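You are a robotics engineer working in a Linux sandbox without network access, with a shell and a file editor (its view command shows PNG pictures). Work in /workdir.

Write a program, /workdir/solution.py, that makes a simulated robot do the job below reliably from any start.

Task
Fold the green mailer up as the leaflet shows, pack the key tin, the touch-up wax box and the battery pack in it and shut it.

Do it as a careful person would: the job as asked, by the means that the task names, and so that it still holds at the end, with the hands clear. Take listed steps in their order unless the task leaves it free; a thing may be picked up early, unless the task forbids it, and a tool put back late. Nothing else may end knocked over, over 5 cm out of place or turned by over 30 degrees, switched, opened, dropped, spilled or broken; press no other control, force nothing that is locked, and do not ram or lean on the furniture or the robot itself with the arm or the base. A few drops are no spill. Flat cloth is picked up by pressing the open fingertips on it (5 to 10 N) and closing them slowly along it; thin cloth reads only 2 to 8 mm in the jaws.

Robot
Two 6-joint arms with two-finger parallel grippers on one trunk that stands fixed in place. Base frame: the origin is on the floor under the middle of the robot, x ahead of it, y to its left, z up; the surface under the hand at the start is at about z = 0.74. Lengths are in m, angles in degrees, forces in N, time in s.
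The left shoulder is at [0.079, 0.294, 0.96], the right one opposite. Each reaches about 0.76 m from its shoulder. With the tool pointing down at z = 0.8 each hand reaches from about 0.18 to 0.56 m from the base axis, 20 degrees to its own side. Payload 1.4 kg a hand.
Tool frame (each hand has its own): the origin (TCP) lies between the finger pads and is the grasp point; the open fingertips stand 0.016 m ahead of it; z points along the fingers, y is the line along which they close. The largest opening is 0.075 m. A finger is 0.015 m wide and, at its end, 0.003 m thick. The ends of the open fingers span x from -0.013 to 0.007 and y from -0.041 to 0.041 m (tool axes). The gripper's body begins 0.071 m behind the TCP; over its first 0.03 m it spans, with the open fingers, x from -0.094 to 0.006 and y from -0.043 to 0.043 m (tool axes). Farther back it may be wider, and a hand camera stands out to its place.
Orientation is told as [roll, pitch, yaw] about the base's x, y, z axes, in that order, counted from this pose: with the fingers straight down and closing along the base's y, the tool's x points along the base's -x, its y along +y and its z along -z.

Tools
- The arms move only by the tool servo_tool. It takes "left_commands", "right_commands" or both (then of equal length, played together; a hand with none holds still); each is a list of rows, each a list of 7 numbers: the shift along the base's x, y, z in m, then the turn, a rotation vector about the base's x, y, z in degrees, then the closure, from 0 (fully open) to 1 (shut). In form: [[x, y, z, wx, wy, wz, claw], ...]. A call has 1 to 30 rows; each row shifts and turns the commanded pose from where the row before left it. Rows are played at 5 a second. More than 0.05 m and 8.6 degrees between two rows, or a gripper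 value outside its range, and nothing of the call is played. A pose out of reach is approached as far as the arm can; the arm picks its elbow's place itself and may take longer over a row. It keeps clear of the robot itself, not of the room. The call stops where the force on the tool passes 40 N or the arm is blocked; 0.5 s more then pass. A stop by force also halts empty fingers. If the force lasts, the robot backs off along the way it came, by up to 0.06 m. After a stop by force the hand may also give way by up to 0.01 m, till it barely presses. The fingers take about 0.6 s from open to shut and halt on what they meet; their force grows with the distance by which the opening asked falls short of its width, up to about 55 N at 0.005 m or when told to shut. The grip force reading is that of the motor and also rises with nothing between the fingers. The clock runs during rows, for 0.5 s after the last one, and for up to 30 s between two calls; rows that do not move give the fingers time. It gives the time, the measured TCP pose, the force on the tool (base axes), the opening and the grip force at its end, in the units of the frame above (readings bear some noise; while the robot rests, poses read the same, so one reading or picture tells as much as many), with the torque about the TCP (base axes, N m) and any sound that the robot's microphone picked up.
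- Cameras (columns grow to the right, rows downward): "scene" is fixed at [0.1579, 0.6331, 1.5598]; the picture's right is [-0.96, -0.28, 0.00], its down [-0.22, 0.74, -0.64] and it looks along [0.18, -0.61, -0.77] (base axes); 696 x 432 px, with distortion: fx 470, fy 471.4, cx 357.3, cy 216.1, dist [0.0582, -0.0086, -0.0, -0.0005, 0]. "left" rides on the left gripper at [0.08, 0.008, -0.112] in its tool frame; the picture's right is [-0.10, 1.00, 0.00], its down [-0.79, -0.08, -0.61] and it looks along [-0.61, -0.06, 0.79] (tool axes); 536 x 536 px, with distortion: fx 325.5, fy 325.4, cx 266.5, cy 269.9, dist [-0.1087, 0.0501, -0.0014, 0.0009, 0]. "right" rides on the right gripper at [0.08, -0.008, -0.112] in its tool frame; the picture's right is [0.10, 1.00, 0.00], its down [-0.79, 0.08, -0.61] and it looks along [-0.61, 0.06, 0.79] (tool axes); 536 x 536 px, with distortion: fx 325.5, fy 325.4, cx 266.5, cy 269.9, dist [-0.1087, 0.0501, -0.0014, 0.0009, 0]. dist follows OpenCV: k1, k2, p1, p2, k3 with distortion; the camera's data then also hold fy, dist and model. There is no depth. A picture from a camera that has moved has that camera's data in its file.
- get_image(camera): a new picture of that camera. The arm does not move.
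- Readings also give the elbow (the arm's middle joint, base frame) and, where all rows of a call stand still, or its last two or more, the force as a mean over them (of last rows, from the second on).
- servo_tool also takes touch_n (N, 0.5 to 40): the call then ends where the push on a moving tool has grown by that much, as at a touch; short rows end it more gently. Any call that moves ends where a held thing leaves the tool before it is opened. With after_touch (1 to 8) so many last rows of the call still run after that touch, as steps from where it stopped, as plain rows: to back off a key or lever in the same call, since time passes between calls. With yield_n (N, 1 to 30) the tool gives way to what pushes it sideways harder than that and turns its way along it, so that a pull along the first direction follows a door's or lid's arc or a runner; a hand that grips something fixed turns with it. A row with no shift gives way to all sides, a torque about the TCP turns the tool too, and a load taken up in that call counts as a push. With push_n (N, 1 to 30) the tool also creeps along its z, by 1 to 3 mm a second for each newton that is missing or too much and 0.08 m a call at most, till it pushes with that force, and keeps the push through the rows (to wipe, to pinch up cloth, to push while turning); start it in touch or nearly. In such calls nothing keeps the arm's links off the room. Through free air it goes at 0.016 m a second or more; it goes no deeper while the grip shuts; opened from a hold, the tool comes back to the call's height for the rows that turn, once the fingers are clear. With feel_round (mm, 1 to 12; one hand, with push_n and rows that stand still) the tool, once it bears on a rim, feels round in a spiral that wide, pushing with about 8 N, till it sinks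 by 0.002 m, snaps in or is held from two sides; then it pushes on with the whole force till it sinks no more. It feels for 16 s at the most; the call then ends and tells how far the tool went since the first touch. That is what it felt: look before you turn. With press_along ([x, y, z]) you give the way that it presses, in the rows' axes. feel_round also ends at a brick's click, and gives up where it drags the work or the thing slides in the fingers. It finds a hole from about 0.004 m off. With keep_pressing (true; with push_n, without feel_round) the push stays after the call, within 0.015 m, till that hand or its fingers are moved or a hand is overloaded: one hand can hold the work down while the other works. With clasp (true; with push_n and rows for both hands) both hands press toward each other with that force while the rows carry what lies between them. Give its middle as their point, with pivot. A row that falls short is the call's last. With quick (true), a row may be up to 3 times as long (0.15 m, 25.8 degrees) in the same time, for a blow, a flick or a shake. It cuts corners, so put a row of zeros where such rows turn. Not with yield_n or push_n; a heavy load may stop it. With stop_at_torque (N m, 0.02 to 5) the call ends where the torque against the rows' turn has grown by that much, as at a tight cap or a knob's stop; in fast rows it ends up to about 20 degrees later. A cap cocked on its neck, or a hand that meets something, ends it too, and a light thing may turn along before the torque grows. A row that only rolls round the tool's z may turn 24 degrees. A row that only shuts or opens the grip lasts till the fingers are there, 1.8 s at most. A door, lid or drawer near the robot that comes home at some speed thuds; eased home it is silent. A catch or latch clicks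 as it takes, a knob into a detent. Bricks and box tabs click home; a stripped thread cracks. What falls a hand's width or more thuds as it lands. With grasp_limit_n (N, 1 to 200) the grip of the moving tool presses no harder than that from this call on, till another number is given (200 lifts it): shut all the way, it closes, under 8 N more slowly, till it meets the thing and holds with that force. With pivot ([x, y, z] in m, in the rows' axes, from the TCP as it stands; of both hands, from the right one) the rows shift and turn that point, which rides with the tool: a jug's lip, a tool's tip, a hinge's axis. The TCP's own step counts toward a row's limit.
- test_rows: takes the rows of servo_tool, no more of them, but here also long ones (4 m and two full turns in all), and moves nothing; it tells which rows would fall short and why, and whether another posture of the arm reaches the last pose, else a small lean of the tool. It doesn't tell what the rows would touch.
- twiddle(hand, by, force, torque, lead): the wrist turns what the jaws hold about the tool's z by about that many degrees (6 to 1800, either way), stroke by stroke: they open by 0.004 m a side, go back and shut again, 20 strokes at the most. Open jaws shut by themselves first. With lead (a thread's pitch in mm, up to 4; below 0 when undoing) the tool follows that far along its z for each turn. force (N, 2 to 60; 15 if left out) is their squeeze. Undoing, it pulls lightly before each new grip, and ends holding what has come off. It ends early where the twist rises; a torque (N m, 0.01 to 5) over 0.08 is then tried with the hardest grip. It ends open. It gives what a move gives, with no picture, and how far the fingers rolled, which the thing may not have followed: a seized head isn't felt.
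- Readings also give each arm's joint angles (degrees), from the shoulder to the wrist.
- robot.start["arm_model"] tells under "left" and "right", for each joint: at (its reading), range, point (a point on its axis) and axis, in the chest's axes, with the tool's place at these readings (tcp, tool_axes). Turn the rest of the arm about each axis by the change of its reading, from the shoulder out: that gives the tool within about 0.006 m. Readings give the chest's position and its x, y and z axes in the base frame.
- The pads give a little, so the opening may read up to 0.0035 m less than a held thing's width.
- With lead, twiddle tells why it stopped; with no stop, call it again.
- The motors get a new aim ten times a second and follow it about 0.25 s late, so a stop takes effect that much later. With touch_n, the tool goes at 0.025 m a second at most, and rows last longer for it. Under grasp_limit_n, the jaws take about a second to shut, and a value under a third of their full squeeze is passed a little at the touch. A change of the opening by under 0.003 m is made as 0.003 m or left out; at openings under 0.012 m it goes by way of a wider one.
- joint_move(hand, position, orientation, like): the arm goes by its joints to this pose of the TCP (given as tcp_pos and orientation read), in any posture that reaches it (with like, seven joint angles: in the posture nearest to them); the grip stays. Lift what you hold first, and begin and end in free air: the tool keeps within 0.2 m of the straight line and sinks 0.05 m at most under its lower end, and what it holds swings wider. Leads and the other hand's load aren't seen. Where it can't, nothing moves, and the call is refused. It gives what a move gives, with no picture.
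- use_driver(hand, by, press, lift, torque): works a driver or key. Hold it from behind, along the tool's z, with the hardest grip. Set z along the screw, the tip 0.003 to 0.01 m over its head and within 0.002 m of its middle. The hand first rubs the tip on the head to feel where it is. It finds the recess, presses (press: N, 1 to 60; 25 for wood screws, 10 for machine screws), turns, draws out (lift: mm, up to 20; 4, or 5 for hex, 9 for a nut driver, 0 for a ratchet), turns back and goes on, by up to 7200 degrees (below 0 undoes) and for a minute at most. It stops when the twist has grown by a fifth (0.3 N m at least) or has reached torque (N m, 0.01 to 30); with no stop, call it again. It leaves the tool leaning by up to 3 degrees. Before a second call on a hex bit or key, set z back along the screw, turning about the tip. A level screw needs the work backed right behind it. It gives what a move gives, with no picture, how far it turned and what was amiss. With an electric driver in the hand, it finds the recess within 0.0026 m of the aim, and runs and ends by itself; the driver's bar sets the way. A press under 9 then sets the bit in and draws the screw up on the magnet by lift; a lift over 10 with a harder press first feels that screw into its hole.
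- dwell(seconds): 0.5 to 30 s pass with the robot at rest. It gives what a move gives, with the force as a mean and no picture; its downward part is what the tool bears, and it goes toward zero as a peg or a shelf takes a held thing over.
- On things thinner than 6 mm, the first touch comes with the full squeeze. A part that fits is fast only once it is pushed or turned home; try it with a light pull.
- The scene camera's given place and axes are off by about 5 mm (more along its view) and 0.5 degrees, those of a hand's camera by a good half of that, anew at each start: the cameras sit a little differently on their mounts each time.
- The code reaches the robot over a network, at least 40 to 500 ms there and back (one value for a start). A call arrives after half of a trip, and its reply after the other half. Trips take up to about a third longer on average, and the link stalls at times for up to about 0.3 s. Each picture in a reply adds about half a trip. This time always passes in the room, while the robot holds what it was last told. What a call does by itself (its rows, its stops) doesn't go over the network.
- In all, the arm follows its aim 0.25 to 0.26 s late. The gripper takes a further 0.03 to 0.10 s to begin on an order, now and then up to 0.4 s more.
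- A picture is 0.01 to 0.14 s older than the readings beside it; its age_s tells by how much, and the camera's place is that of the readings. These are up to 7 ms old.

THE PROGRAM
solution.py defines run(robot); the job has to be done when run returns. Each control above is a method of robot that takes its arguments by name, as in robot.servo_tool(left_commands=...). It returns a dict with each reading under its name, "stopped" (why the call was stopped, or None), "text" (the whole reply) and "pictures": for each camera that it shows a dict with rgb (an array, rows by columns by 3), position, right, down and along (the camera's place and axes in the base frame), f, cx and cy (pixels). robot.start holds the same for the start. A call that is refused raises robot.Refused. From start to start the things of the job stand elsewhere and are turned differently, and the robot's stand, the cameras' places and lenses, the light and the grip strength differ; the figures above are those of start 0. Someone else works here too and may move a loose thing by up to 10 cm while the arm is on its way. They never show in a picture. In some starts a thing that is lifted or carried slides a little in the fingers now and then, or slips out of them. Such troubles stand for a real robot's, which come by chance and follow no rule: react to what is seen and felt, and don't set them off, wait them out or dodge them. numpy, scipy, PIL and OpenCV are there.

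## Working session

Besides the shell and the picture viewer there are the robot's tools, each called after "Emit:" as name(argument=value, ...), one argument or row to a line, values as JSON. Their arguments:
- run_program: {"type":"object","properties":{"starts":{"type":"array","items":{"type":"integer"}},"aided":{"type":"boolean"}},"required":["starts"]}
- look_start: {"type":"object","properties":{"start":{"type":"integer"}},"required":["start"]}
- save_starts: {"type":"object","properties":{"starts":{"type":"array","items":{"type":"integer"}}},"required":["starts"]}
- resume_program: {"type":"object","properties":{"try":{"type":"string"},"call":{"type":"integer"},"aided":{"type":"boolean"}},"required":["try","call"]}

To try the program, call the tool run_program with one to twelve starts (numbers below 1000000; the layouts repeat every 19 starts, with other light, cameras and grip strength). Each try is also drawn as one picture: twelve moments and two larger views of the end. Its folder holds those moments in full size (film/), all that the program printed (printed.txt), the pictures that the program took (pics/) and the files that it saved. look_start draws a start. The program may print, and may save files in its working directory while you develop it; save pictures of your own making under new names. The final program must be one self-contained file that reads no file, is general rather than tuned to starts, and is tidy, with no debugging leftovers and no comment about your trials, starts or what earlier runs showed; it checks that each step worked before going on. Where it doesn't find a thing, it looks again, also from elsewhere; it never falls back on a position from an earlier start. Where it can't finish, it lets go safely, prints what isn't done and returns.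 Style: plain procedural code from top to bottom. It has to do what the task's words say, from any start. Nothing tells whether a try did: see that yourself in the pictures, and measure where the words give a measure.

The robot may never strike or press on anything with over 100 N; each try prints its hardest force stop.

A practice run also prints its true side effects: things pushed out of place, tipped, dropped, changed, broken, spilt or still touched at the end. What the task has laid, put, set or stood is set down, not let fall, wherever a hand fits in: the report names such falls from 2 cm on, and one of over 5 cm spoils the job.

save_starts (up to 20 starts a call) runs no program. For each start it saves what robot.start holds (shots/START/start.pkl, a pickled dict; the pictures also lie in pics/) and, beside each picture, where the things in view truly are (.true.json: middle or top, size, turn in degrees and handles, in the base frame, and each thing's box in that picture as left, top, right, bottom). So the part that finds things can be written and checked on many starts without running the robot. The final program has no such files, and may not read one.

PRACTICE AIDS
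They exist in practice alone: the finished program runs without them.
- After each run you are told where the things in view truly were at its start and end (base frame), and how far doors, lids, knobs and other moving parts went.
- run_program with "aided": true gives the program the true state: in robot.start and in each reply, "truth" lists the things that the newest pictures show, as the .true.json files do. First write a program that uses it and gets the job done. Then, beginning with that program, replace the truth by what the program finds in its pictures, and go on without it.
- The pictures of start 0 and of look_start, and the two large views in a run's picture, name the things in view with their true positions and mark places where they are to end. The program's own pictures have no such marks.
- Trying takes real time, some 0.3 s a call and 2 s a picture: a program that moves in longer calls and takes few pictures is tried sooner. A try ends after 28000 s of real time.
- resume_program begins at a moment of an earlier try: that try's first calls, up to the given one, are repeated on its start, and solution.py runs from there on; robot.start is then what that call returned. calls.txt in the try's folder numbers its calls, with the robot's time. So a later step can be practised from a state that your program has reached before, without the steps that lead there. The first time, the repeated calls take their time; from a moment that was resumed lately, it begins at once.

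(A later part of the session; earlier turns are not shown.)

```bash
cd /workdir/src; cat a_kin.py b_model.py c_vision.py
```

```text
"""Folds the green mailer, packs the three things in it and shuts it.

Lengths are in mm and angles in degrees; metres appear only in the robot's calls.
The mailer's frame has its origin under the middle of its base, x toward the lid, y to the left.
"""
import re
from types import SimpleNamespace

import cv2
import numpy as np
from scipy import ndimage
from scipy.spatial import ConvexHull
from scipy.spatial.transform import Rotation

S = SimpleNamespace()

HANDS = ("left", "right")
SIDE = {"left": 1, "right": -1}
OTHER = {"left": "right", "right": "left"}
TABLE = 740.0
DOWN = np.diag([-1.0, 1.0, -1.0])
UP = np.array([0.0, 0.0, 1.0])
TIP = np.array([0.0, 0.0, 16.0])
OPENING = 75.0
RAD = np.pi / 180


class Trouble(Exception):
    pass


# ---------------------------------------------------------------- rotations and arms

def vec(*v):
    return np.array(v, float)


def unit(v):
    return np.asarray(v, float) / np.linalg.norm(v)


def turn(w):
    """Matrix of the rotation vector w."""
    return cv2.Rodrigues(np.asarray(w, float) * RAD)[0]


def turn_of(R):
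    return Rotation.from_matrix(R).as_rotvec(degrees=True)


def rx(a):
    return turn([a, 0, 0])


def ry(a):
    return turn([0, a, 0])


def rz(a):
    return turn([0, 0, a])


JOINT_RANGE = np.array([[-148, 173], [-88, 118], [2, 175], [-88, 88], [2, 178], [-118, 118]], float)


def arm_chain(h, q):
    """TCP, tool axes, and a point and the direction of each joint's axis at the angles q."""
    s = SIDE[h]
    points = np.array([[60, 300, 919.1], [80, 300, 960], [80, 300, 1224], [20, 300, 1469],
                       [-19.5, 300, 1543], [20, 264.7, 1543]]) * [1, s, 1]
    axes = np.array([[0, 0, -s], [0, 1, 0], [0, 1, 0], [0, 1, 0], [-s, 0, 0], [0, 1, 0]], float)
    R, t = np.eye(3), np.zeros(3)
    for j in range(6):
        points[j], axes[j] = t + R @ points[j], R @ axes[j]
        step = turn(axes[j] * q[j])
        R, t = step @ R, points[j] + step @ (t - points[j])
    return t + R @ [64, 133.7 * s, 1543], R @ [[1, 0, 0], [0, 0, -s], [0, s, 0]], points, axes


def arm_pose(h, q):
    return arm_chain(h, q)[:2]


def arm_angles(h, p, R):
    """Joint angles for a tool pose, and how far they are inside the arm's range."""
    mirror = np.diag([1.0, SIDE[h], 1.0])
    R = mirror @ R @ mirror
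    wrist = mirror @ p - R @ [44, 0, 166.3] - [60, 300, 960]
    q1 = -np.arctan2(wrist[1], wrist[0]) / RAD
    R = rz(q1) @ R
    q5 = np.arccos(np.clip(-R[1, 2], -1, 1)) / RAD
    pitch = np.arctan2(R[0, 2], R[2, 2]) / RAD % 360
    roll = (ry(pitch) @ rx(-q5)).T @ R @ rx(-90)
    x = np.hypot(*wrist[:2]) - 20 - 74 * np.sin(pitch * RAD)
    z = wrist[2] - 74 * np.cos(pitch * RAD)
    upper, fore = 264.0, np.hypot(60, 245)
    bend = np.arccos(np.clip((x * x + z * z - upper ** 2 - fore ** 2) / (2 * upper * fore), -1, 1))
    q2 = (np.arctan2(x, z) - np.arctan2(fore * np.sin(bend), upper + fore * np.cos(bend))) / RAD
    q3 = (bend + np.arctan2(60, 245)) / RAD
    q = vec(q1, q2, q3, pitch - q2 - q3, q5, np.arctan2(roll[0, 2], roll[0, 0]) / RAD)
    spare = min((q - JOINT_RANGE[:, 0]).min(), (JOINT_RANGE[:, 1] - q).min(), upper + fore - np.hypot(x, z) - 4)
    return q, spare


def block(x, y, z):
    return np.array([[a, b, c] for a in x for b in y for c in z], float)


def tube(a, b, radius):
    along = unit(b - a)
    u = unit(np.cross(along, [0.3, 0.5, 0.8]))
    ring = [np.cos(t) * u + np.sin(t) * np.cross(along, u) for t in np.arange(10) * np.pi / 5]
    return np.vstack([a + (b - a) * k + radius * np.array(ring) for k in np.linspace(0, 1, 6)])


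def arm_parts(h, q, gap):
    """Convex point sets that cover the fingers, the gripper and the arm."""
    p, R, points, axes = arm_chain(h, q)
    parts = [np.vstack([block((back, 6), (s * gap / 2, s * (gap / 2 + thick)), (z,))
                        for z, back, thick in ((16, -6, 2), (-40, -50, 21), (-66, -94, 28))]) for s in (1, -1)]
    parts += [block((-94, 6), (-45, 45), (-101, -66)), tube(vec(-44, 0, -100), vec(-44, 0, -200), 33),
              block((-14, 40, 102), (-20, 20), (-136, -108))]
    wrist = p - R @ [44, 0, 166.3]
    return [part @ R.T + p for part in parts] + [
        tube(wrist - 35 * SIDE[h] * axes[4], wrist + 90 * SIDE[h] * axes[4], 34), tube(wrist, points[3], 42),
        tube(points[3], points[2], 50), tube(points[2], points[1], 50)]


# ---------------------------------------------------------------- the mailer

CARD = 2.8
HALF_CARD = CARD / 2


def cut_out():
    """Each panel as its parent, a point and the direction of its hinge, and its outline in the flat blank."""
    def mirrored(points):
        return [(x, -y) for x, y in points[::-1]]

    def whole(points):
        return points + mirrored(points)

    panels = {
        "base": (None, None, None, whole([(-59, 98.3), (59, 98.3)])),
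        "front": ("base", (-59, 0), (0, 1), whole([(-121.8, 10), (-121.8, 95.1), (-59, 95.1)])),
        "back": ("base", (59, 0), (0, -1), whole([(59, 95.1), (119.5, 95.1), (122.1, 88)])),
        "lid": ("back", (122.1, 0), (0, -1), whole([(122.1, 87.2), (236.3, 87.2)])),
        "flap": ("lid", (236.3, 0), (0, -1),
                 whole([(236.3, 82.5), (273, 82.5), (283, 79.5), (290.2, 71.7), (293, 62)]))}
    ear = [(63, 95.1), (63, 147), (66, 150), (104, 150), (117.7, 124), (119.7, 95.1)]
    wing = [(123.5, 87.2), (129, 105), (141, 120), (157, 132.3), (173, 141.1), (210, 141.1), (228.6, 87.2)]
    for h, s in SIDE.items():
        for name, parent, outline in (
                ("front ear", "front", [(-x, y) for x, y in ear[::-1]]),
                ("back ear", "back", ear),
                ("outer", "base", [(-59.5, 98.3), (-59.5, 161.4), (59.5, 161.4), (59.5, 98.3)]),
                ("top", h + " outer", [(-56, 161.4), (-55.6, 168.2), (55.6, 168.2), (56, 161.4)]),
                ("inner", h + " top", [(-55.6, 168.2), (-52.5, 229.6), (52.5, 229.6), (55.6, 168.2)]),
                ("wing", "lid", wing)):
            panels[h + " " + name] = (parent, (0, s * outline[0][1]), (s, 0), outline if s > 0 else mirrored(outline))
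    return panels


PANELS = cut_out()
NAMES = list(PANELS)
OUTLINES = [np.array(PANELS[name][3], float) for name in NAMES]


def lineage(name):
    return [] if name is None else [name] + lineage(PANELS[name][0])


CARRIES = np.array([[a in lineage(b) for b in NAMES] for a in NAMES])


def inside(points, outline, margin=0.0):
    """Which points lie within a convex outline, by at least the margin."""
    sides = np.roll(outline, -1, 0) - outline
    sides = sides / np.linalg.norm(sides, axis=1)[:, None]
    d = points[..., None, :] - outline
    return (d[..., 0] * sides[:, 1] - d[..., 1] * sides[:, 0] >= margin).all(-1)


def outline_marks():
    """Points along all outlines: place, outward direction, panel, and the hinge they lie on (0 on a cut edge)."""
    marks = []
    for i, outline in enumerate(OUTLINES):
        for a, b in zip(outline, np.roll(outline, -1, 0)):
            length = np.linalg.norm(b - a)
            count = int((length - 3) / 4)
            for k in range(count):
                t = (b - a) / length
                p, out = a + t * (1.5 + (length - 3) * (k + 0.5) / count), vec(-t[1], t[0])
                beyond = [j for j, other in enumerate(OUTLINES) if j != i and inside(p + out, other)]
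                notch = p[0] < -120 and abs(p[1]) < 10
                tab = abs(p[1]) > 229 and 18 < abs(p[0]) < 42
                if not (notch or tab):
                    marks.append((*p, *out, i, max(i, beyond[0]) if beyond else 0))
    marks = np.array(marks)
    return marks[:, :2], marks[:, 2:4], marks[:, 4].astype(int), marks[:, 5].astype(int)


MARK_AT, MARK_OUT, MARK_PANEL, MARK_HINGE = outline_marks()

# The estimate holds the mailer's place, its hinge angles and the errors of the arms and the cameras.
PLACE = np.arange(3)
ANGLE = {name: 2 + i for i, name in enumerate(NAMES) if i}
OFFSET = {"left": 19 + np.arange(6), "right": 25 + np.arange(6)}
SAG = {"left": 31 + np.arange(6), "right": 37 + np.arange(6)}
MOUNT = {"left": 43 + np.arange(6), "right": 49 + np.arange(6), "scene": 55 + np.arange(6)}
SAG_SPREAD = vec(0.25, 0.3, 0.35, 0.5, 0.4, 0.5)


def begin_estimate():
    spread = np.full(61, 0.15)
    spread[PLACE] = 20, 20, 5
    for h in HANDS:
        spread[OFFSET[h]] = 1, 0.8, 1, 2.5, 1.4, 2
        spread[SAG[h]] = SAG_SPREAD
        spread[MOUNT[h]] = 0.25, 0.25, 0.25, 2, 2, 2
    spread[MOUNT["scene"]] = 0.4, 0.4, 0.4, 4, 4, 6
    S.x, S.cov = np.zeros(61), np.diag(spread ** 2)
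    S.seen_at = {h: np.zeros(6) for h in HANDS}


def angle(name):
    return S.x[ANGLE[name]]


def expect(name, value, spread):
    i = ANGLE[name]
    S.x[i] = value
    S.cov[i, :] = S.cov[:, i] = 0
    S.cov[i, i] = spread ** 2


def may_have_moved(shift, yaw):
    S.cov[PLACE, PLACE] += vec(shift, shift, yaw) ** 2


def may_have_bent(spread, *names):
    i = [ANGLE[name] for name in names]
    S.cov[i, i] += spread ** 2


def mailer_frame(x=None):
    x = S.x if x is None else x
    return vec(x[0], x[1], TABLE), rz(x[2])


def in_mailer_frame(points):
    origin, axes = mailer_frame()
    return (points - origin) @ axes


def panel_frames(x):
    """Origin and axes of each panel's mid-plane in the base frame, for points given as in the flat blank."""
    origin, R = mailer_frame(x)
    frames = {"base": (origin + [0, 0, HALF_CARD], R)}
    for name in NAMES[1:]:
        parent, point, axis, _ = PANELS[name]
        t, R = frames[parent]
        fold, point = turn(vec(*axis, 0) * x[ANGLE[name]]), vec(*point, 0)
        frames[name] = t + R @ (point - fold @ point), R @ fold
    return frames


def on_panel(name, point, angles=None):
    """Where a point of a panel is in the mailer's frame, with some of the hinges set to other angles."""
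    x = S.x.copy()
    x[PLACE] = 0
    for hinge, value in (angles or {}).items():
        x[ANGLE[hinge]] = value
    t, R = panel_frames(x)[name]
    return t + R @ np.asarray(point, float) - [0, 0, TABLE]


def card_points(x, spacing, panels=CARRIES[0]):
    """Points spread evenly over these panels, in the base frame."""
    grid = block(np.arange(-118, 293, spacing), np.arange(-226 // spacing + 1, 226 // spacing + 1) * spacing, (0,))
    return np.vstack([t + grid[inside(grid[:, :2], outline)] @ R.T
                      for (t, R), outline, use in zip(panel_frames(x).values(), OUTLINES, panels) if use])


# ---------------------------------------------------------------- seeing the mailer

def read_pose(reply, h):
    R = Rotation.from_euler("xyz", reply[h + "_orientation"], degrees=True).as_matrix() @ DOWN
    return np.array(reply[h + "_tcp_pos"]) * 1000, R


def make_shot(reply, name):
    """A picture with its camera's data, its green parts and the arms' readings."""
    data = reply["pictures"][name]
    rgb = cv2.GaussianBlur(data["rgb"].astype(np.float32), (0, 0), 0.8)
    excess = rgb[..., 1] - rgb[..., 0]
    green = np.clip((excess / (rgb[..., 1] + rgb[..., 0] + 8) - 0.02) / 0.09, 0, 1) * (rgb[..., 1] > 0.97 * rgb[..., 2])
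    shot = SimpleNamespace(
        name=name, rgb=rgb, excess=excess, green=green.astype(np.float32), lens=data,
        place=np.array(data["position"]) * 1000, axes=np.array([data["right"], data["down"], data["along"]]).T,
        q={h: arm_angles(h, *read_pose(S.reply, h))[0] for h in HANDS},
        gap={h: S.reply[h + "_finger_gap"] * 1000 for h in HANDS})
    if name in HANDS:
        keep = sag_kept(name, shot.q[name])
        i = SAG[name]
        S.x[i] *= keep
        S.cov[i, :] *= keep
        S.cov[:, i] *= keep
        S.cov[i, i] += (1 - keep ** 2) * SAG_SPREAD ** 2 + 0.08 ** 2
        S.seen_at[name] = shot.q[name]
    shot.clear = clear_view(shot)
    return shot


def take(name):
    return make_shot(S.robot.get_image(camera=name), name)


def sag_kept(h, q):
    return np.exp(-np.linalg.norm((q - S.seen_at[h]) * [1, 1, 1, 1, 1, 0.5]) / 70)


def joint_error(h, q, x=None):
    x = S.x if x is None else x
    return x[OFFSET[h]] + x[SAG[h]] * sag_kept(h, q)


def twists(points, axes):
    return np.hstack([np.cross(points, axes), axes]) * RAD


def camera_of(shot, x):
    """The camera's true place and axes, and how each unknown moves it (as a twist)."""
    place, axes, moves = shot.place, shot.axes, np.zeros((len(x), 6))
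    if shot.name in HANDS:
        h, q = shot.name, shot.q[shot.name]
        p0, R0 = arm_pose(h, q)
        p1, R1, points, joint_axes = arm_chain(h, q + joint_error(h, q, x))
        place, axes = p1 + R1 @ R0.T @ (place - p0), R1 @ R0.T @ axes
        moves[OFFSET[h]] = twists(points, joint_axes)
        moves[SAG[h]] = moves[OFFSET[h]] * sag_kept(h, q)
    i = MOUNT[shot.name]
    place = place + axes @ x[i[3:]]
    moves[i[:3]], moves[i[3:], :3] = twists(place, axes.T), axes.T
    return place, axes @ turn(x[i[:3]]), moves


def project(shot, camera, points):
    local = (points - camera[0]) @ camera[1]
    u, v = (local[..., k] / np.maximum(local[..., 2], 1) for k in (0, 1))
    k1, k2, p1, p2, k3 = shot.lens["dist"]
    r2 = np.minimum(u * u + v * v, 2.0)
    scale = 1 + r2 * (k1 + r2 * (k2 + r2 * k3))
    return np.stack([shot.lens["f"] * (u * scale + 2 * p1 * u * v + p2 * (r2 + 2 * u * u)) + shot.lens["cx"],
                     shot.lens["fy"] * (v * scale + 2 * p2 * u * v + p1 * (r2 + 2 * v * v)) + shot.lens["cy"]], -1)


def sample(image, pixels):
    pixels = np.clip(pixels, -9, 9999).astype(np.float32)
    flat = pixels.reshape(len(pixels), -1, 2)
    return cv2.remap(image, flat[..., 0], flat[..., 1], cv2.INTER_LINEAR).reshape(pixels.shape[:-1] + image.shape[2:])


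def clear_view(shot):
    """1 where neither arm covers the picture."""
    camera = camera_of(shot, S.x)
    mask = np.ones(shot.green.shape, np.uint8)
    for h in HANDS:
        parts = arm_parts(h, shot.q[h] + joint_error(h, shot.q[h]), shot.gap[h])
        for part in parts[:4] if h == shot.name else parts:
            part = part[(part - camera[0]) @ camera[1][:, 2] > 25]
            if len(part) > 2:
                cv2.fillConvexPoly(mask, cv2.convexHull(np.clip(project(shot, camera, part), -3e3, 3e3).astype(np.int32)), 0)
    return cv2.erode(mask, np.ones((11, 11), np.uint8), borderValue=0).astype(np.float32)


def visible_edges(shot, x, panels):
    """The outline marks of these panels at which the camera should see the green end: pixel, outward direction,
    panel, and how each unknown shifts them along that direction."""
    camera = camera_of(shot, x)
    frames = list(panel_frames(x).values())
    origins, axes = np.array([f[0] for f in frames]), np.array([f[1] for f in frames])
    folded = np.r_[True, x[3:19] > 40]
    use = np.flatnonzero(panels[MARK_PANEL] & folded[MARK_HINGE])
    panel, R, cut = MARK_PANEL[use], axes[MARK_PANEL[use]], MARK_HINGE[use] == 0
    points = origins[panel] + np.einsum("nij,nj->ni", R[:, :, :2], MARK_AT[use])
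    out = np.einsum("nij,nj->ni", R[:, :, :2], MARK_OUT[use])
    rays = camera[0] - points
    distance = np.linalg.norm(rays, axis=1)
    facing = (rays * R[:, :, 2]).sum(1) / distance
    points = points + HALF_CARD * np.sign(facing)[:, None] * R[:, :, 2]
    pixels = project(shot, camera, points)
    good = (np.abs(facing) > 0.15) & (-rays @ camera[1][:, 2] > 40) & (cut | (facing < 0))
    if good.any():
        good &= sample(shot.clear, pixels) > 0.9
    tan_edge = cut & ((rays * out).sum(1) * CARD * shot.lens["f"] / distance ** 2 > 1.3)
    beyond = points + out * (2.5 / np.maximum(np.abs(facing), 0.4))[:, None]
    for i, outline in enumerate(OUTLINES):
        b = (camera[0] - origins[i]) @ axes[i]
        for behind, a in enumerate(((points - origins[i]) @ axes[i], (beyond - origins[i]) @ axes[i])):
            share = a[:, 2] / (a[:, 2] - b[2] + 1e-9)
            hit = (share < 1) & (panel != i) & inside((a + (b - a) * share[:, None])[:, :2], outline, -1.5)
            good &= ~(hit & ~tan_edge) if behind else ~(hit & (share > 0))
    points, pixels, out, panel, normal = points[good], pixels[good], out[good], panel[good], R[good, :, 2]
    slopes = np.stack([project(shot, camera, points + 0.1 * e) - pixels for e in np.eye(3)], -1) * 10
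    across = np.einsum("nij,nj->ni", slopes, np.cross(normal, out))[:, ::-1] * [1, -1]
    across *= (np.sign(np.einsum("ni,nij,nj->n", across, slopes, out)) / (np.linalg.norm(across, axis=1) + 1e-9))[:, None]
    g = np.einsum("ni,nij->nj", across, slopes)
    lines = np.hstack([g, np.cross(points, g)])
    J = -lines @ camera[2].T
    J[:, :2] = g[:, :2]
    J[:, 2] = lines @ twists(origins[:1], axes[:1, :, 2])[0]
    for i, name in enumerate(NAMES[1:], 1):
        _, point, axis, _ = PANELS[name]
        hinge = twists(origins[i] + axes[i] @ vec(*point, 0), axes[i] @ vec(*axis, 0))
        J[:, ANGLE[name]] = lines @ hinge * CARRIES[i, panel]
    return pixels, across, panel, J


def edge_profile(shot, pixels, across, reach):
    """How much the picture looks like green ending, at each whole pixel from -reach to reach across the edges."""
    path = pixels[:, None] + across[:, None] * np.arange(-reach - 3, reach + 4)[:, None]
    green, excess, clear = sample(shot.green, path), sample(shot.excess, path), sample(shot.clear, path)
    drop = np.minimum(green[:, :-6], green[:, 1:-5]) - np.minimum(green[:, 4:-2], green[:, 5:-1])
    return np.maximum(drop, 0) * clear[:, 3:-3], excess[:, 2:-4] - excess[:, 4:-2]


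def read_edges(shots, x, panels, reach):
    """The profiles of the edges in all the pictures, with their panels and how each unknown shifts them."""
    parts = []
    for shot in shots:
        pixels, across, panel, J = visible_edges(shot, x, panels)
        if len(J):
            parts.append((*edge_profile(shot, pixels, across, reach), panel, J))
    empty = np.zeros((0, 2 * reach + 1))
    return [np.concatenate(part) for part in zip((empty, empty, np.zeros(0, int), np.zeros((0, len(x)))), *parts)]


def search_edges(shots, panels, reach=70):
    """The best start for a fit among all estimates that the present uncertainty allows."""
    profile, _, _, J = read_edges(shots, S.x, panels, reach)
    if len(J) < 8:
        return S.x
    values, vectors = np.linalg.eigh(S.cov)
    root = vectors * np.sqrt(np.maximum(values, 0))
    _, sizes, ways = np.linalg.svd(J @ root, full_matrices=False)
    root = root @ ways[:max(1, (sizes > 0.15 * np.sqrt(len(J))).sum())].T
    shifts = J @ root
    width = np.median(np.linalg.norm(shifts, axis=1))
    tries, rng = np.zeros((1, root.shape[1])), np.random.default_rng(0)
    for spread in (1.2, 0.6, 0.35, 0.2, 0.12, 0.07, 0.04):
        blur = max(1.0, 0.35 * spread * width)
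        score = np.minimum(ndimage.gaussian_filter1d(profile, blur, axis=1) * max(1, 0.6 * blur), 1)
        score[:, [0, -1]] = 0
        tries = np.vstack([tries, tries[rng.integers(len(tries), size=1500)] + rng.normal(0, spread, (1500, root.shape[1]))])
        at = np.clip(np.rint(tries @ shifts.T).astype(int) + reach, 0, 2 * reach)
        total = score[np.arange(len(J)), at].sum(1) - 0.8 * (tries ** 2).sum(1)
        tries = tries[np.argsort(-total)[:25]]
    return S.x + root @ tries[0]


def fit_edges(shots, panels, x):
    """Fits the estimate to the edges of these panels, beginning at x. Gives it with its covariance, how many marks
    of each panel were found and were to be seen, and its merit."""
    prior, fit = np.linalg.inv(S.cov + 1e-9 * np.eye(len(x))), None
    for reach in (9, 6, 4, 3):
        profile, slope, panel, J = read_edges(shots, x, panels, reach)
        if len(J) < 8:
            return SimpleNamespace(x=S.x.copy(), cov=S.cov, found=np.zeros(len(NAMES)), shown=np.zeros(len(NAMES)), merit=0)
        rows, steps = np.arange(len(J)), np.arange(-reach, reach + 1)
        k = np.clip((slope * (profile > 0.45) * np.exp(-0.7 * (steps / reach) ** 2)).argmax(1), 1, 2 * reach - 1)
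        before, peak, after = slope[rows, k - 1], slope[rows, k], slope[rows, k + 1]
        found = (profile[rows, k] > 0.45) & (peak >= np.maximum(before, after)) & (peak > 2)
        miss = steps[k] + (after - before) / (2 * np.maximum(2 * peak - before - after, 1e-3)) * found
        step = np.zeros(len(x))
        for _ in range(4):
            weight = found / (1 + ((miss - J @ step) / (0.35 * reach)) ** 2) / 1.6 ** 2
            information = prior + J.T @ (J * weight[:, None])
            step = np.linalg.solve(information, J.T @ (weight * miss) - prior @ (x - S.x))
        x = x + step
    found &= np.abs(miss - J @ step) < 2
    return SimpleNamespace(x=x, cov=np.linalg.inv(information), found=np.bincount(panel, found, len(NAMES)),
                           shown=np.bincount(panel, None, len(NAMES)),
                           merit=(found - 0.25).sum() - 0.6 * (x - S.x) @ prior @ (x - S.x))


def scan_hinge(shots, x, name, panels):
    """Sets a hinge in x to the angle at which the pictures show most of the edges that it carries."""
    i, carried = ANGLE[name], panels & CARRIES[NAMES.index(name)]
    spread, scores = np.sqrt(S.cov[i, i]), []
    values = np.arange(max(S.x[i] - 3 * spread, -35), min(S.x[i] + 3 * spread, 125), 2.0)
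    for x[i] in values:
        scores.append((read_edges(shots, x, carried, 2)[0].max(1) - 0.35).sum() - 1.2 * ((x[i] - S.x[i]) / spread) ** 2)
    x[i] = values[np.argmax(scores)] if scores else S.x[i]


def fit_all(shots):
    """Fits of the whole mailer: one made at once, and one hinge by hinge from the parts that are known best."""
    whole = np.ones(len(NAMES), bool)
    unsure = [i for i in range(1, len(NAMES)) if S.cov[2 + i, 2 + i] > 3 ** 2]
    starts = [search_edges(shots, whole)]
    if unsure:
        sure = ~CARRIES[unsure].any(0)
        starts.append(fit_edges(shots, sure, search_edges(shots, sure)).x)
        for k, i in enumerate(unsure):
            scan_hinge(shots, starts[1], NAMES[i], ~CARRIES[unsure[k + 1:]].any(0))
    return [fit_edges(shots, whole, x) for x in starts]


def track(shots, enough):
    """Brings the estimate up to date with pictures, also where the mailer has moved more than it should have.
    Tells whether a great enough share of the edges was found; the estimate stays as it was otherwise."""
    cov, fits = S.cov, []
    for shift, yaw, doubt in ((0, 0, 0), (10, 3, 5), (35, 8, 14)):
        S.cov = cov.copy()
        may_have_moved(shift, yaw)
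        fits += [(fit.merit * (1 - doubt / 60) - doubt, fit) for fit in fit_all(shots)]
        best = max(fits, key=lambda entry: entry[0])[1]
        if best.found.sum() > (0.6 if shift else 0.72) * (best.shown.sum() + 9):
            break
    S.found, S.shown = best.found, best.shown
    seen = (S.found.sum() + 10) / (S.shown.sum() + 20) > enough
    S.x, S.cov = (best.x, best.cov) if seen else (S.x, cov)
    return seen


def look(name):
    return track([take(name)], 0.33)


def confirm(h):
    """Looks with a hand that is about to touch the mailer."""
    before = S.x[PLACE].copy()
    if not look(h) or np.linalg.norm(S.x[:2] - before[:2]) > 35:
        raise Trouble("the mailer is not where it was")


def correct(J, miss, spread):
    gain = S.cov @ J.T @ np.linalg.inv(J @ S.cov @ J.T + np.eye(len(miss)) * spread ** 2)
    S.x, S.cov = S.x + gain @ miss, S.cov - gain @ J @ S.cov
```

```bash
cd /workdir/src; cat d_motion.py e_find.py
```

```text
# ---------------------------------------------------------------- moving

STIFFNESS = vec(5200, 5200, 4000, 330, 300, 170)


def begin(robot):
    S.robot, S.reply = robot, robot.start
    S.aim = {h: read_pose(robot.start, h) for h in HANDS}
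    S.gap = {h: OPENING for h in HANDS}
    S.clicks, S.carried = 0, None
    begin_estimate()


def pad(sign, gap):
    """The end of one finger's pad, in the tool's frame."""
    return vec(0, sign * gap / 2, 16)


def at(point, R, tip=TIP):
    """The TCP pose that puts a point of the tool at a point of the mailer's frame."""
    origin, axes = mailer_frame()
    return origin + axes @ (np.asarray(point, float) - R @ tip), axes @ R


def pushing(h, point, R, force, tip=TIP):
    """The pose to ask of the soft joints, so that the tool stands at the point and pushes with this force."""
    p, R = at(point, R, tip)
    q, spare = arm_angles(h, p, R)
    if spare < -3:
        raise Trouble("a place is out of the %s hand's reach" % h)
    _, _, points, axes = arm_chain(h, q)
    return arm_pose(h, q + np.cross(axes, p + R @ tip - points) @ mailer_frame()[1] @ force / STIFFNESS)


def true_pose(h):
    q = arm_angles(h, *read_pose(S.reply, h))[0]
    return arm_pose(h, q + joint_error(h, q))


def tip_place(h, tip=TIP):
    """Where a point of the tool is, in the mailer's frame."""
    p, R = true_pose(h)
    return in_mailer_frame(p + R @ tip)


def aim_for(h, pose):
    q = arm_angles(h, *pose)[0]
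    q, spare = arm_angles(h, *arm_pose(h, q - joint_error(h, q)))
    if spare < 0.5 or arm_angles(h, *pose)[1] < -3:
        raise Trouble("a place is out of the %s hand's reach" % h)
    return arm_pose(h, q)


def ease(h, pose, gap=OPENING):
    """How far a pose is from the end of the arm's range, and from the plate on the robot's chest."""
    q, spare = arm_angles(h, *pose)
    points = np.vstack(arm_parts(h, q, gap)[:5])
    plate = np.hypot(np.maximum(points[:, 0] - 165, 0), np.maximum(np.abs(points[:, 2] - 822) - 23, 0)).min()
    return min(spare, plate - 22)


def leaned(h, pose, tip=TIP):
    """The pose with the tool leaning about its tip, as far as the arm needs to reach there with ease."""
    p, R = pose
    point = p + R @ tip
    axis = unit(np.cross(point - [60, 300 * SIDE[h], 0], [0, 0, 1]))
    for lean in range(0, 70, 3):
        tilted = turn(axis * lean) @ R
        if arm_angles(h, point - tilted @ tip, tilted)[1] > 9:
            return point - tilted @ tip, tilted
    return pose


def line(h, poses, step=30.0):
    """Rows along straight lines through the poses. A pose may carry the jaws' gap as a third item."""
    rows = [(*S.aim[h], S.gap[h])]
    for pose in poses:
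        rows += steps(rows[-1], (*aim_for(h, pose[:2]), pose[2] if len(pose) > 2 else rows[-1][2]), step)
    return rows[1:]


def arc(h, poses, gap=None):
    """Rows along which all joints turn evenly from pose to pose. The jaws shut at once, but open late."""
    angles, path = [arm_angles(h, *pose)[0] for pose in [S.aim[h]] + [aim_for(h, pose) for pose in poses]], []
    for q0, q1 in zip(angles, angles[1:]):
        fine = [arm_pose(h, q0 + (q1 - q0) * k / 8) for k in range(9)]
        count = int(8 * max(max(np.linalg.norm(a[0] - b[0]) / 40, np.linalg.norm(turn_of(a[1] @ b[1].T)) / 8)
                            for a, b in zip(fine, fine[1:]))) + 1
        path += [arm_pose(h, q0 + (q1 - q0) * k / count) for k in range(1, count + 1)]
    gap = S.gap[h] if gap is None else gap
    return [(*pose, gap if 2 * k >= len(path) else min(gap, S.gap[h])) for k, pose in enumerate(path, 1)]


def clearances(h, rows):
    """About how far the hand and the arm are from the standing parts of the mailer, in each row."""
    card, room = card_points(S.x, 12), []
    card = card[card[:, 2] > TABLE + 12]
    for p, R, gap in rows:
        hulls = [ConvexHull(part).equations for part in arm_parts(h, arm_angles(h, p, R)[0], gap)[:7]]
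        room.append(min((card @ faces[:, :3].T + faces[:, 3]).max(1).min(initial=99) for faces in hulls))
    return np.array(room)


def free_way(h, pose, gap=None):
    """Rows through free air to the pose, by a detour where the direct way would come too near the mailer."""
    ways = []
    for detour in ([], [rest_pose(h)], [far_pose(h)]):
        rows = arc(h, detour + [pose], gap)
        nearness = np.maximum(12 - clearances(h, rows), 0).sum()
        ways.append((len(rows) + 1.5 * nearness, rows))
        if not nearness:
            break
    return min(ways, key=lambda way: way[0])[1]


def steps(start, end, step=45.0, swivel=8.0):
    """Rows along the straight line between two poses with their gaps."""
    (p0, R0, gap0), (p1, R1, gap1) = start, end
    w = turn_of(R1 @ R0.T)
    count = int(max(np.linalg.norm(p1 - p0) / step, np.linalg.norm(w) / swivel)) + 1
    return [(p0 + (p1 - p0) * k, turn(w * k) @ R0, gap0 + (gap1 - gap0) * k) for k in np.arange(1, count + 1) / count]


def play(paths, **options):
    """Plays rows for one hand or both. Tells whether all of them were played. Card that slips between the
    jaws stops a call like a lost thing; unless a thing is carried, the rows then go on."""
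    while any(paths.values()):
        count, commands = min(30, max(len(rows) for rows in paths.values())), {}
        for h, rows in paths.items():
            commands[h + "_commands"] = []
            for p1, R1, gap in (rows + [rows[-1]] * count)[:count]:
                p0, R0 = S.aim[h]
                row = [*(p1 - p0) / 1000, *turn_of(R1 @ R0.T), np.clip(1 - gap / OPENING, 0, 1)]
                commands[h + "_commands"].append([float(value) for value in row])
                S.aim[h], S.gap[h] = (p1, R1), gap
        S.reply = S.robot.servo_tool(**commands, **options)
        stop = S.reply["stopped"] or ""
        S.clicks += str(S.reply.get("heard")).count("click")
        if stop or any("out of reach" in key for key in S.reply):
            for h in HANDS if "force" in stop else paths:
                S.aim[h] = read_pose(S.reply, h)
            if "left the tool" not in stop or S.carried:
                return False
            row = re.search(r"row (\d+)", stop)
            done = int(row.group(1)) - 1 if row else count - 1
            paths = {h: rows[min(done, len(rows) - 1):] for h, rows in paths.items()}
            paths = {h: steps((*S.aim[h], rows[0][2]), rows[0]) + rows[1:] for h, rows in paths.items()}
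        elif all(len(rows) <= count for rows in paths.values()):
            break
        else:
            paths = {h: rows[min(count, len(rows) - 1):] for h, rows in paths.items()}
    return True


def move(paths, **options):
    if not play(paths, **options):
        raise Trouble("a hand was stopped on its way")


def glide(h, poses, step=30.0):
    move({h: line(h, poses, step)})


def push(h, poses, step):
    """Like glide, where a stop by force is no harm. Tells whether the hand got to the end."""
    return play({h: line(h, poses, step)})


def travel(poses, gap=None, **options):
    """Moves through free air. A hand that ends far from its aim has had its aim reset by a stop, and goes on."""
    done = play({h: free_way(h, pose, gap) for h, pose in poses.items()}, **options)
    if not done or any(np.linalg.norm(read_pose(S.reply, h)[0] - S.aim[h][0]) > 9 for h in poses):
        S.aim.update({h: read_pose(S.reply, h) for h in poses})
        move({h: free_way(h, pose, gap) for h, pose in poses.items()})


def swing(h, pose, gap=None):
    travel({h: pose}, gap, grasp_limit_n=200)


def set_gap(h, gap, **options):
    play({h: [(*S.aim[h], gap)]}, **options)


def sided(h, R):
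    """A pose of the left hand, as it is for the left hand or mirrored for the right one."""
    mirror = np.diag([1.0, SIDE[h], 1.0])
    return mirror @ R @ mirror


def far_pose(h):
    """A pose in which the arm leaves the scene camera a free view."""
    return (vec(225, 530, 990), rz(25) @ DOWN) if h == "left" else (vec(290, -420, 960), rz(10) @ DOWN)


def rest_pose(h):
    """A pose above the mailer from which the hand's camera sees all of it."""
    place = vec(np.clip(S.x[0] - 45, 300, 400), np.clip(S.x[1], -100, 100) + 125 * SIDE[h], 990)
    return place, sided(h, rz(-30) @ ry(-15) @ DOWN)


# ---------------------------------------------------------------- finding the mailer, the hands and the things

def placed(points, places):
    """The points of a body that lies on the table, for each of these places (x, y and yaw)."""
    c, s = np.cos(places[:, 2:] * RAD), np.sin(places[:, 2:] * RAD)
    x, y, z = np.moveaxis(points, -1, 0)
    return np.stack([places[:, :1] + c * x - s * y, places[:, 1:2] + s * x + c * y, TABLE + z + 0 * c], -1)


def shown_at(shots, images, points):
    """Sums over the pictures of the values at the points, and of how well the points are in view."""
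    total = cover = 0
    for shot, image in zip(shots, images):
        camera = camera_of(shot, S.x)
        rays, pixels = points - camera[0], project(shot, camera, points)
        clear = sample(shot.clear, pixels) * (rays @ camera[1][:, 2] > 0.6 * np.linalg.norm(rays, axis=-1))
        total, cover = total + sample(image, pixels) * clear, cover + clear
    return total, cover


def best_place(score, middle, spread, count):
    """Searches ever more narrowly for the place with the highest score."""
    rng = np.random.default_rng(0)
    tries = middle + rng.uniform(-1, 1, (count, 3)) * spread
    for step in (12, 7, 4, 2, 1, 0):
        scores = score(tries)
        best = tries[np.argsort(-scores)[:12]]
        tries = np.vstack([best, best[rng.integers(12, size=250)] + rng.normal(0, step, (250, 3))])
    return best[0], scores.max()


def match_mailer(shots, middle, spread):
    """The place at which the panels whose angles are known cover the most green, and how well they do."""
    unsure = [i for i in range(1, len(NAMES)) if S.cov[2 + i, 2 + i] > 20 ** 2]
    points = in_mailer_frame(card_points(S.x, 27, ~CARRIES[unsure].any(0)))

    def score(places):
        total, cover = shown_at(shots, [2 * shot.green - 1 for shot in shots], placed(points, places))
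        return (total / np.maximum(cover, 1)).mean(1)

    return best_place(score, middle, spread, 8000)


def side_view(h, x, y):
    return leaned(h, (vec(x, y * SIDE[h], 950), sided(h, rz(-25) @ ry(-10) @ DOWN)))


def wide_views():
    """Ever more pictures of the table: the scene with the arms out of the way, then from the hands."""
    travel({h: far_pose(h) for h in HANDS}, OPENING)
    S.views = shots = [take("scene")]
    yield shots
    for x, y in ((430, 260), (560, 220), (330, 120)):
        travel({h: side_view(h, x, y) for h in HANDS})
        shots += [take(h) for h in HANDS]
        yield shots


def find_mailer(middle, spread):
    for shots in wide_views():
        S.x[PLACE], share = match_mailer(shots, middle, spread)
        may_have_moved(12, 4)
        if share > 0.6 and track(shots[:1] + shots[1:][-2:], 0.45):
            return
    raise Trouble("the mailer was not found")


def look_from_above():
    travel({h: rest_pose(h) for h in HANDS}, OPENING)
    return track([take(h) for h in HANDS], 0.45)


def survey(*unsure):
    """Looks at the mailer with both hands, and searches for it if it isn't where it should be.
    The hinges that are named may stand at any angle."""
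    may_have_moved(3, 1)
    may_have_bent(2, *NAMES[1:])
    may_have_bent(40, *unsure)
    if not look_from_above():
        find_mailer(S.x[PLACE].copy(), vec(150, 150, 50))
        may_have_bent(40, *unsure)
        look_from_above()


def find_fingertips(shot):
    """Corrects the camera's place on its mount from where the open fingertips show against the green card."""
    h = shot.name
    p, R = arm_pose(h, shot.q[h] + joint_error(h, shot.q[h]))
    camera, rows, misses = camera_of(shot, S.x), [], []
    for s in (1, -1):
        tip = p + R @ [6, s * (shot.gap[h] / 2 + 2), 16]
        pixel = project(shot, camera, tip)
        along = unit(pixel - project(shot, camera, tip - R @ [0, 5 * s * 0.3, 5]))
        a, b = np.meshgrid(np.arange(-26, 18, 0.25), np.arange(-22, 22, 0.25), indexing="ij")
        window = pixel + a[..., None] * along + b[..., None] * vec(along[1], -along[0])
        excess = sample(shot.excess, window)
        card = np.median(excess[-20:])
        labels = ndimage.label(excess < (card + np.percentile(excess[:40], 10)) / 2)[0]
        finger = labels == np.argmax(np.bincount(labels[0], minlength=2)[1:]) + 1
        if np.median(sample(shot.green, window)[-20:]) < 0.8 or not finger.any() or a[finger].max() > 16:
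            return False
        seen = window[finger & (a > a[finger].max() - 2)].mean(0)
        slopes = np.stack([project(shot, camera, tip + 0.1 * e) - pixel for e in np.eye(3)], -1) * 10
        J = np.zeros((2, len(S.x)))
        J[:, MOUNT[h]] = -np.hstack([slopes, np.cross(tip, slopes)]) @ camera[2][MOUNT[h]].T
        rows.append(J)
        misses.append(seen - pixel)
    correct(np.vstack(rows), np.concatenate(misses), 0.7)
    return True


def learn_arm(h):
    """Looks at the flat blank from several postures, which shows the errors of the arm's readings."""
    s = SIDE[h]
    middle = vec(np.clip(S.x[0], 300, 390), S.x[1], TABLE)
    for shift, R in (((20, 80, 170), rz(-30) @ ry(-5)), ((0, 80, 120), rz(-80) @ ry(-5)),
                     ((30, 60, 130), rz(-50) @ ry(5) @ rx(-20)), ((10, 60, 100), rz(-50) @ ry(-20) @ rx(15)),
                     ((40, 30, 100), rz(10))):
        swing(h, leaned(h, (middle + vec(*shift) * [1, s, 1], sided(h, R @ DOWN))), OPENING)
        look(h)
    for x in (0, 15, 30):
        swing(h, leaned(h, (vec(np.clip(S.x[0], 285, 420) + x, S.x[1], TABLE + 60), sided(h, rz(-20) @ ry(-8) @ DOWN))))
        shot = take(h)
        found = find_fingertips(shot)
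        track([shot], 0.33)
        if found:
            break
    swing(h, far_pose(h))


def find_table(shots):
    """Finds the table's near, right and left edges: its top is light, and the floor round it is dark."""
    xs, ys = np.arange(100, 620, 8.0), np.arange(-520, 520, 8.0)
    points = block(xs, ys, (TABLE,))
    x, y, _ = in_mailer_frame(points).T
    total = cover = 0
    for shot in shots:
        (light, seen), (green, _) = (shown_at([shot], [image], points) for image in (shot.rgb[..., 0], shot.green))
        bare = (x > 0) & (np.abs(y) < 300) & (seen > 0.9) & (green < 0.1)
        if bare.sum() > 100:
            top = np.clip(6 * (light / np.percentile(light[bare], 70) - 0.5), -1, 1)
            total, cover = total + np.where(green > 0.5, 1, top) * (seen > 0.9), cover + (seen > 0.9)
    votes = (total / np.maximum(cover, 1) - 0.3).reshape(len(xs), len(ys))
    sums = votes[::-1].cumsum(0)[::-1].cumsum(1)
    near, right, left = np.unravel_index((sums[:, None] - sums[..., None]).argmax(), (len(xs), len(ys), len(ys)))
    S.table = SimpleNamespace(near=xs[near] - 4, right=ys[right] + 4, left=ys[left] + 4)


def table_margin(points):
    x, y = points[..., 0], points[..., 1]
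    return np.minimum(x - S.table.near, np.minimum(y - S.table.right, S.table.left - y))


def thing_colours(shot):
    """How much more red, and how much more yellow, each pixel is than the table."""
    logs = np.log(shot.rgb + 14)
    tints = np.stack([logs[..., 0] - logs[..., 1], logs[..., 1] - logs[..., 2]], -1)
    table = (shot.clear > 0) & (shot.green < 0.2) & (shot.rgb[..., 1] > 50) & (shot.rgb[..., 1] < 235)
    a, b = np.moveaxis(tints - (np.median(tints[table], axis=0) if table.any() else 0), -1, 0)
    maps = {"red": np.clip((a - b - 0.06) / 0.11, 0, 1) * (a > -0.12),
            "yellow": np.clip((b - np.abs(a) - 0.06) / 0.14, 0, 1) * (1 - shot.green)}
    return {colour: ndimage.grey_closing(image.astype(np.float32), 7 if shot.name in HANDS else 3) for colour, image in maps.items()}


def match_outline(shots, images, size, near):
    """The place near this one at which a block of this size covers the colour best, and how well it does.
    Its sides count for much, since glare can hide the colour of its top."""
    half, share = vec(*size[:2]) / 2, np.linspace(-0.85, 0.85, 6)
    out = np.repeat([[1, 0], [-1, 0], [0, 1], [0, -1]], len(share), 0)
    edge = out + np.abs(out[:, ::-1]) * np.tile(share, 4)[:, None]
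    rim, length = edge * half, np.abs(out[:, ::-1]) @ half

    def score(places):
        sums = np.zeros((3, 2, len(places)))
        for shot, image in zip(shots, images):
            eye = camera_of(shot, S.x)[0] - placed(np.c_[rim, 0 * length], places)
            yaw = np.arctan2(out[:, 1], out[:, 0]) + places[:, 2:] * RAD
            facing = (np.cos(yaw) * eye[..., 0] + np.sin(yaw) * eye[..., 1]) / np.linalg.norm(eye, axis=-1)
            side, top = np.clip(4 * facing - 0.5, 0, 1) * length / 20, size[2] + 0 * facing
            for part, ring, height, weight in (
                    (0, rim, top / 4, side), (0, rim, top * 0.7, side), (1, rim / 2, top, 1), (1, rim - 2.5 * out, top, 1),
                    (2, rim + 3 * out, top * (facing < 0), 1), (2, rim + 9 * out, top * (facing < 0), 1)):
                points = placed(np.dstack([np.broadcast_to(ring, (*yaw.shape, 2)), height]), places)
                sums[part] += (np.array(shown_at([shot], [image], points)) * weight).sum(2)
        sides, top, around = sums[:, 0] / np.maximum(sums[:, 1], [[6], [36], [24]])
        sides = np.where(sums[0, 1] < 6, np.maximum(sides, top), sides)
        return 0.45 * sides + 0.55 * top - 1.5 * around

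    return best_place(score, vec(*near, 0), vec(16, 16, 90), 700)


def spot_thing(shots, thing, middle, reach, enough):
    """Looks round the middle for the thing's colour, and takes the patch that has its outline rather than that
    of another thing. Tells whether there is one."""
    images = [thing_colours(shot)[thing.colour] for shot in shots]
    xs, ys = (np.arange(m - reach, m + reach + 1, 5.0) for m in middle[:2])
    grid = np.stack([*np.meshgrid(xs, ys, indexing="ij"), np.full((len(xs), len(ys)), TABLE + 10)], -1)
    total, cover = shown_at(shots, images, grid)
    colour = total / np.maximum(cover, 1)
    patches = ndimage.gaussian_filter(colour, 2.5) - ndimage.gaussian_filter(colour, 7)
    patches *= (patches == ndimage.maximum_filter(patches, 7)) & (np.abs(grid[..., 0] - 480) < 320) & (np.abs(grid[..., 1]) < 480)
    best = enough
    for i in np.argsort(-patches.ravel())[:min(4, (patches > 0.08).sum())]:
        fits = [(*match_outline(shots, images, size, grid.reshape(-1, 3)[i, :2]), size, other)
                for other in S.things if other.colour == thing.colour for size in other.ways_to_lie]
        place, score, size, which = max(fits, key=lambda fit: fit[1] - 0.004 * fit[2][2])
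        note(thing, fits)
        if which is thing and score > best:
            best, thing.place, thing.size = score, place, size
    return best > enough


def find_things(things):
    for shots in wide_views():
        things = [thing for thing in things if not spot_thing(shots, thing, vec(450, 0), 480, 0.62)]
        if not things:
            return
    raise Trouble("the %s was not found" % things[0].name)
```

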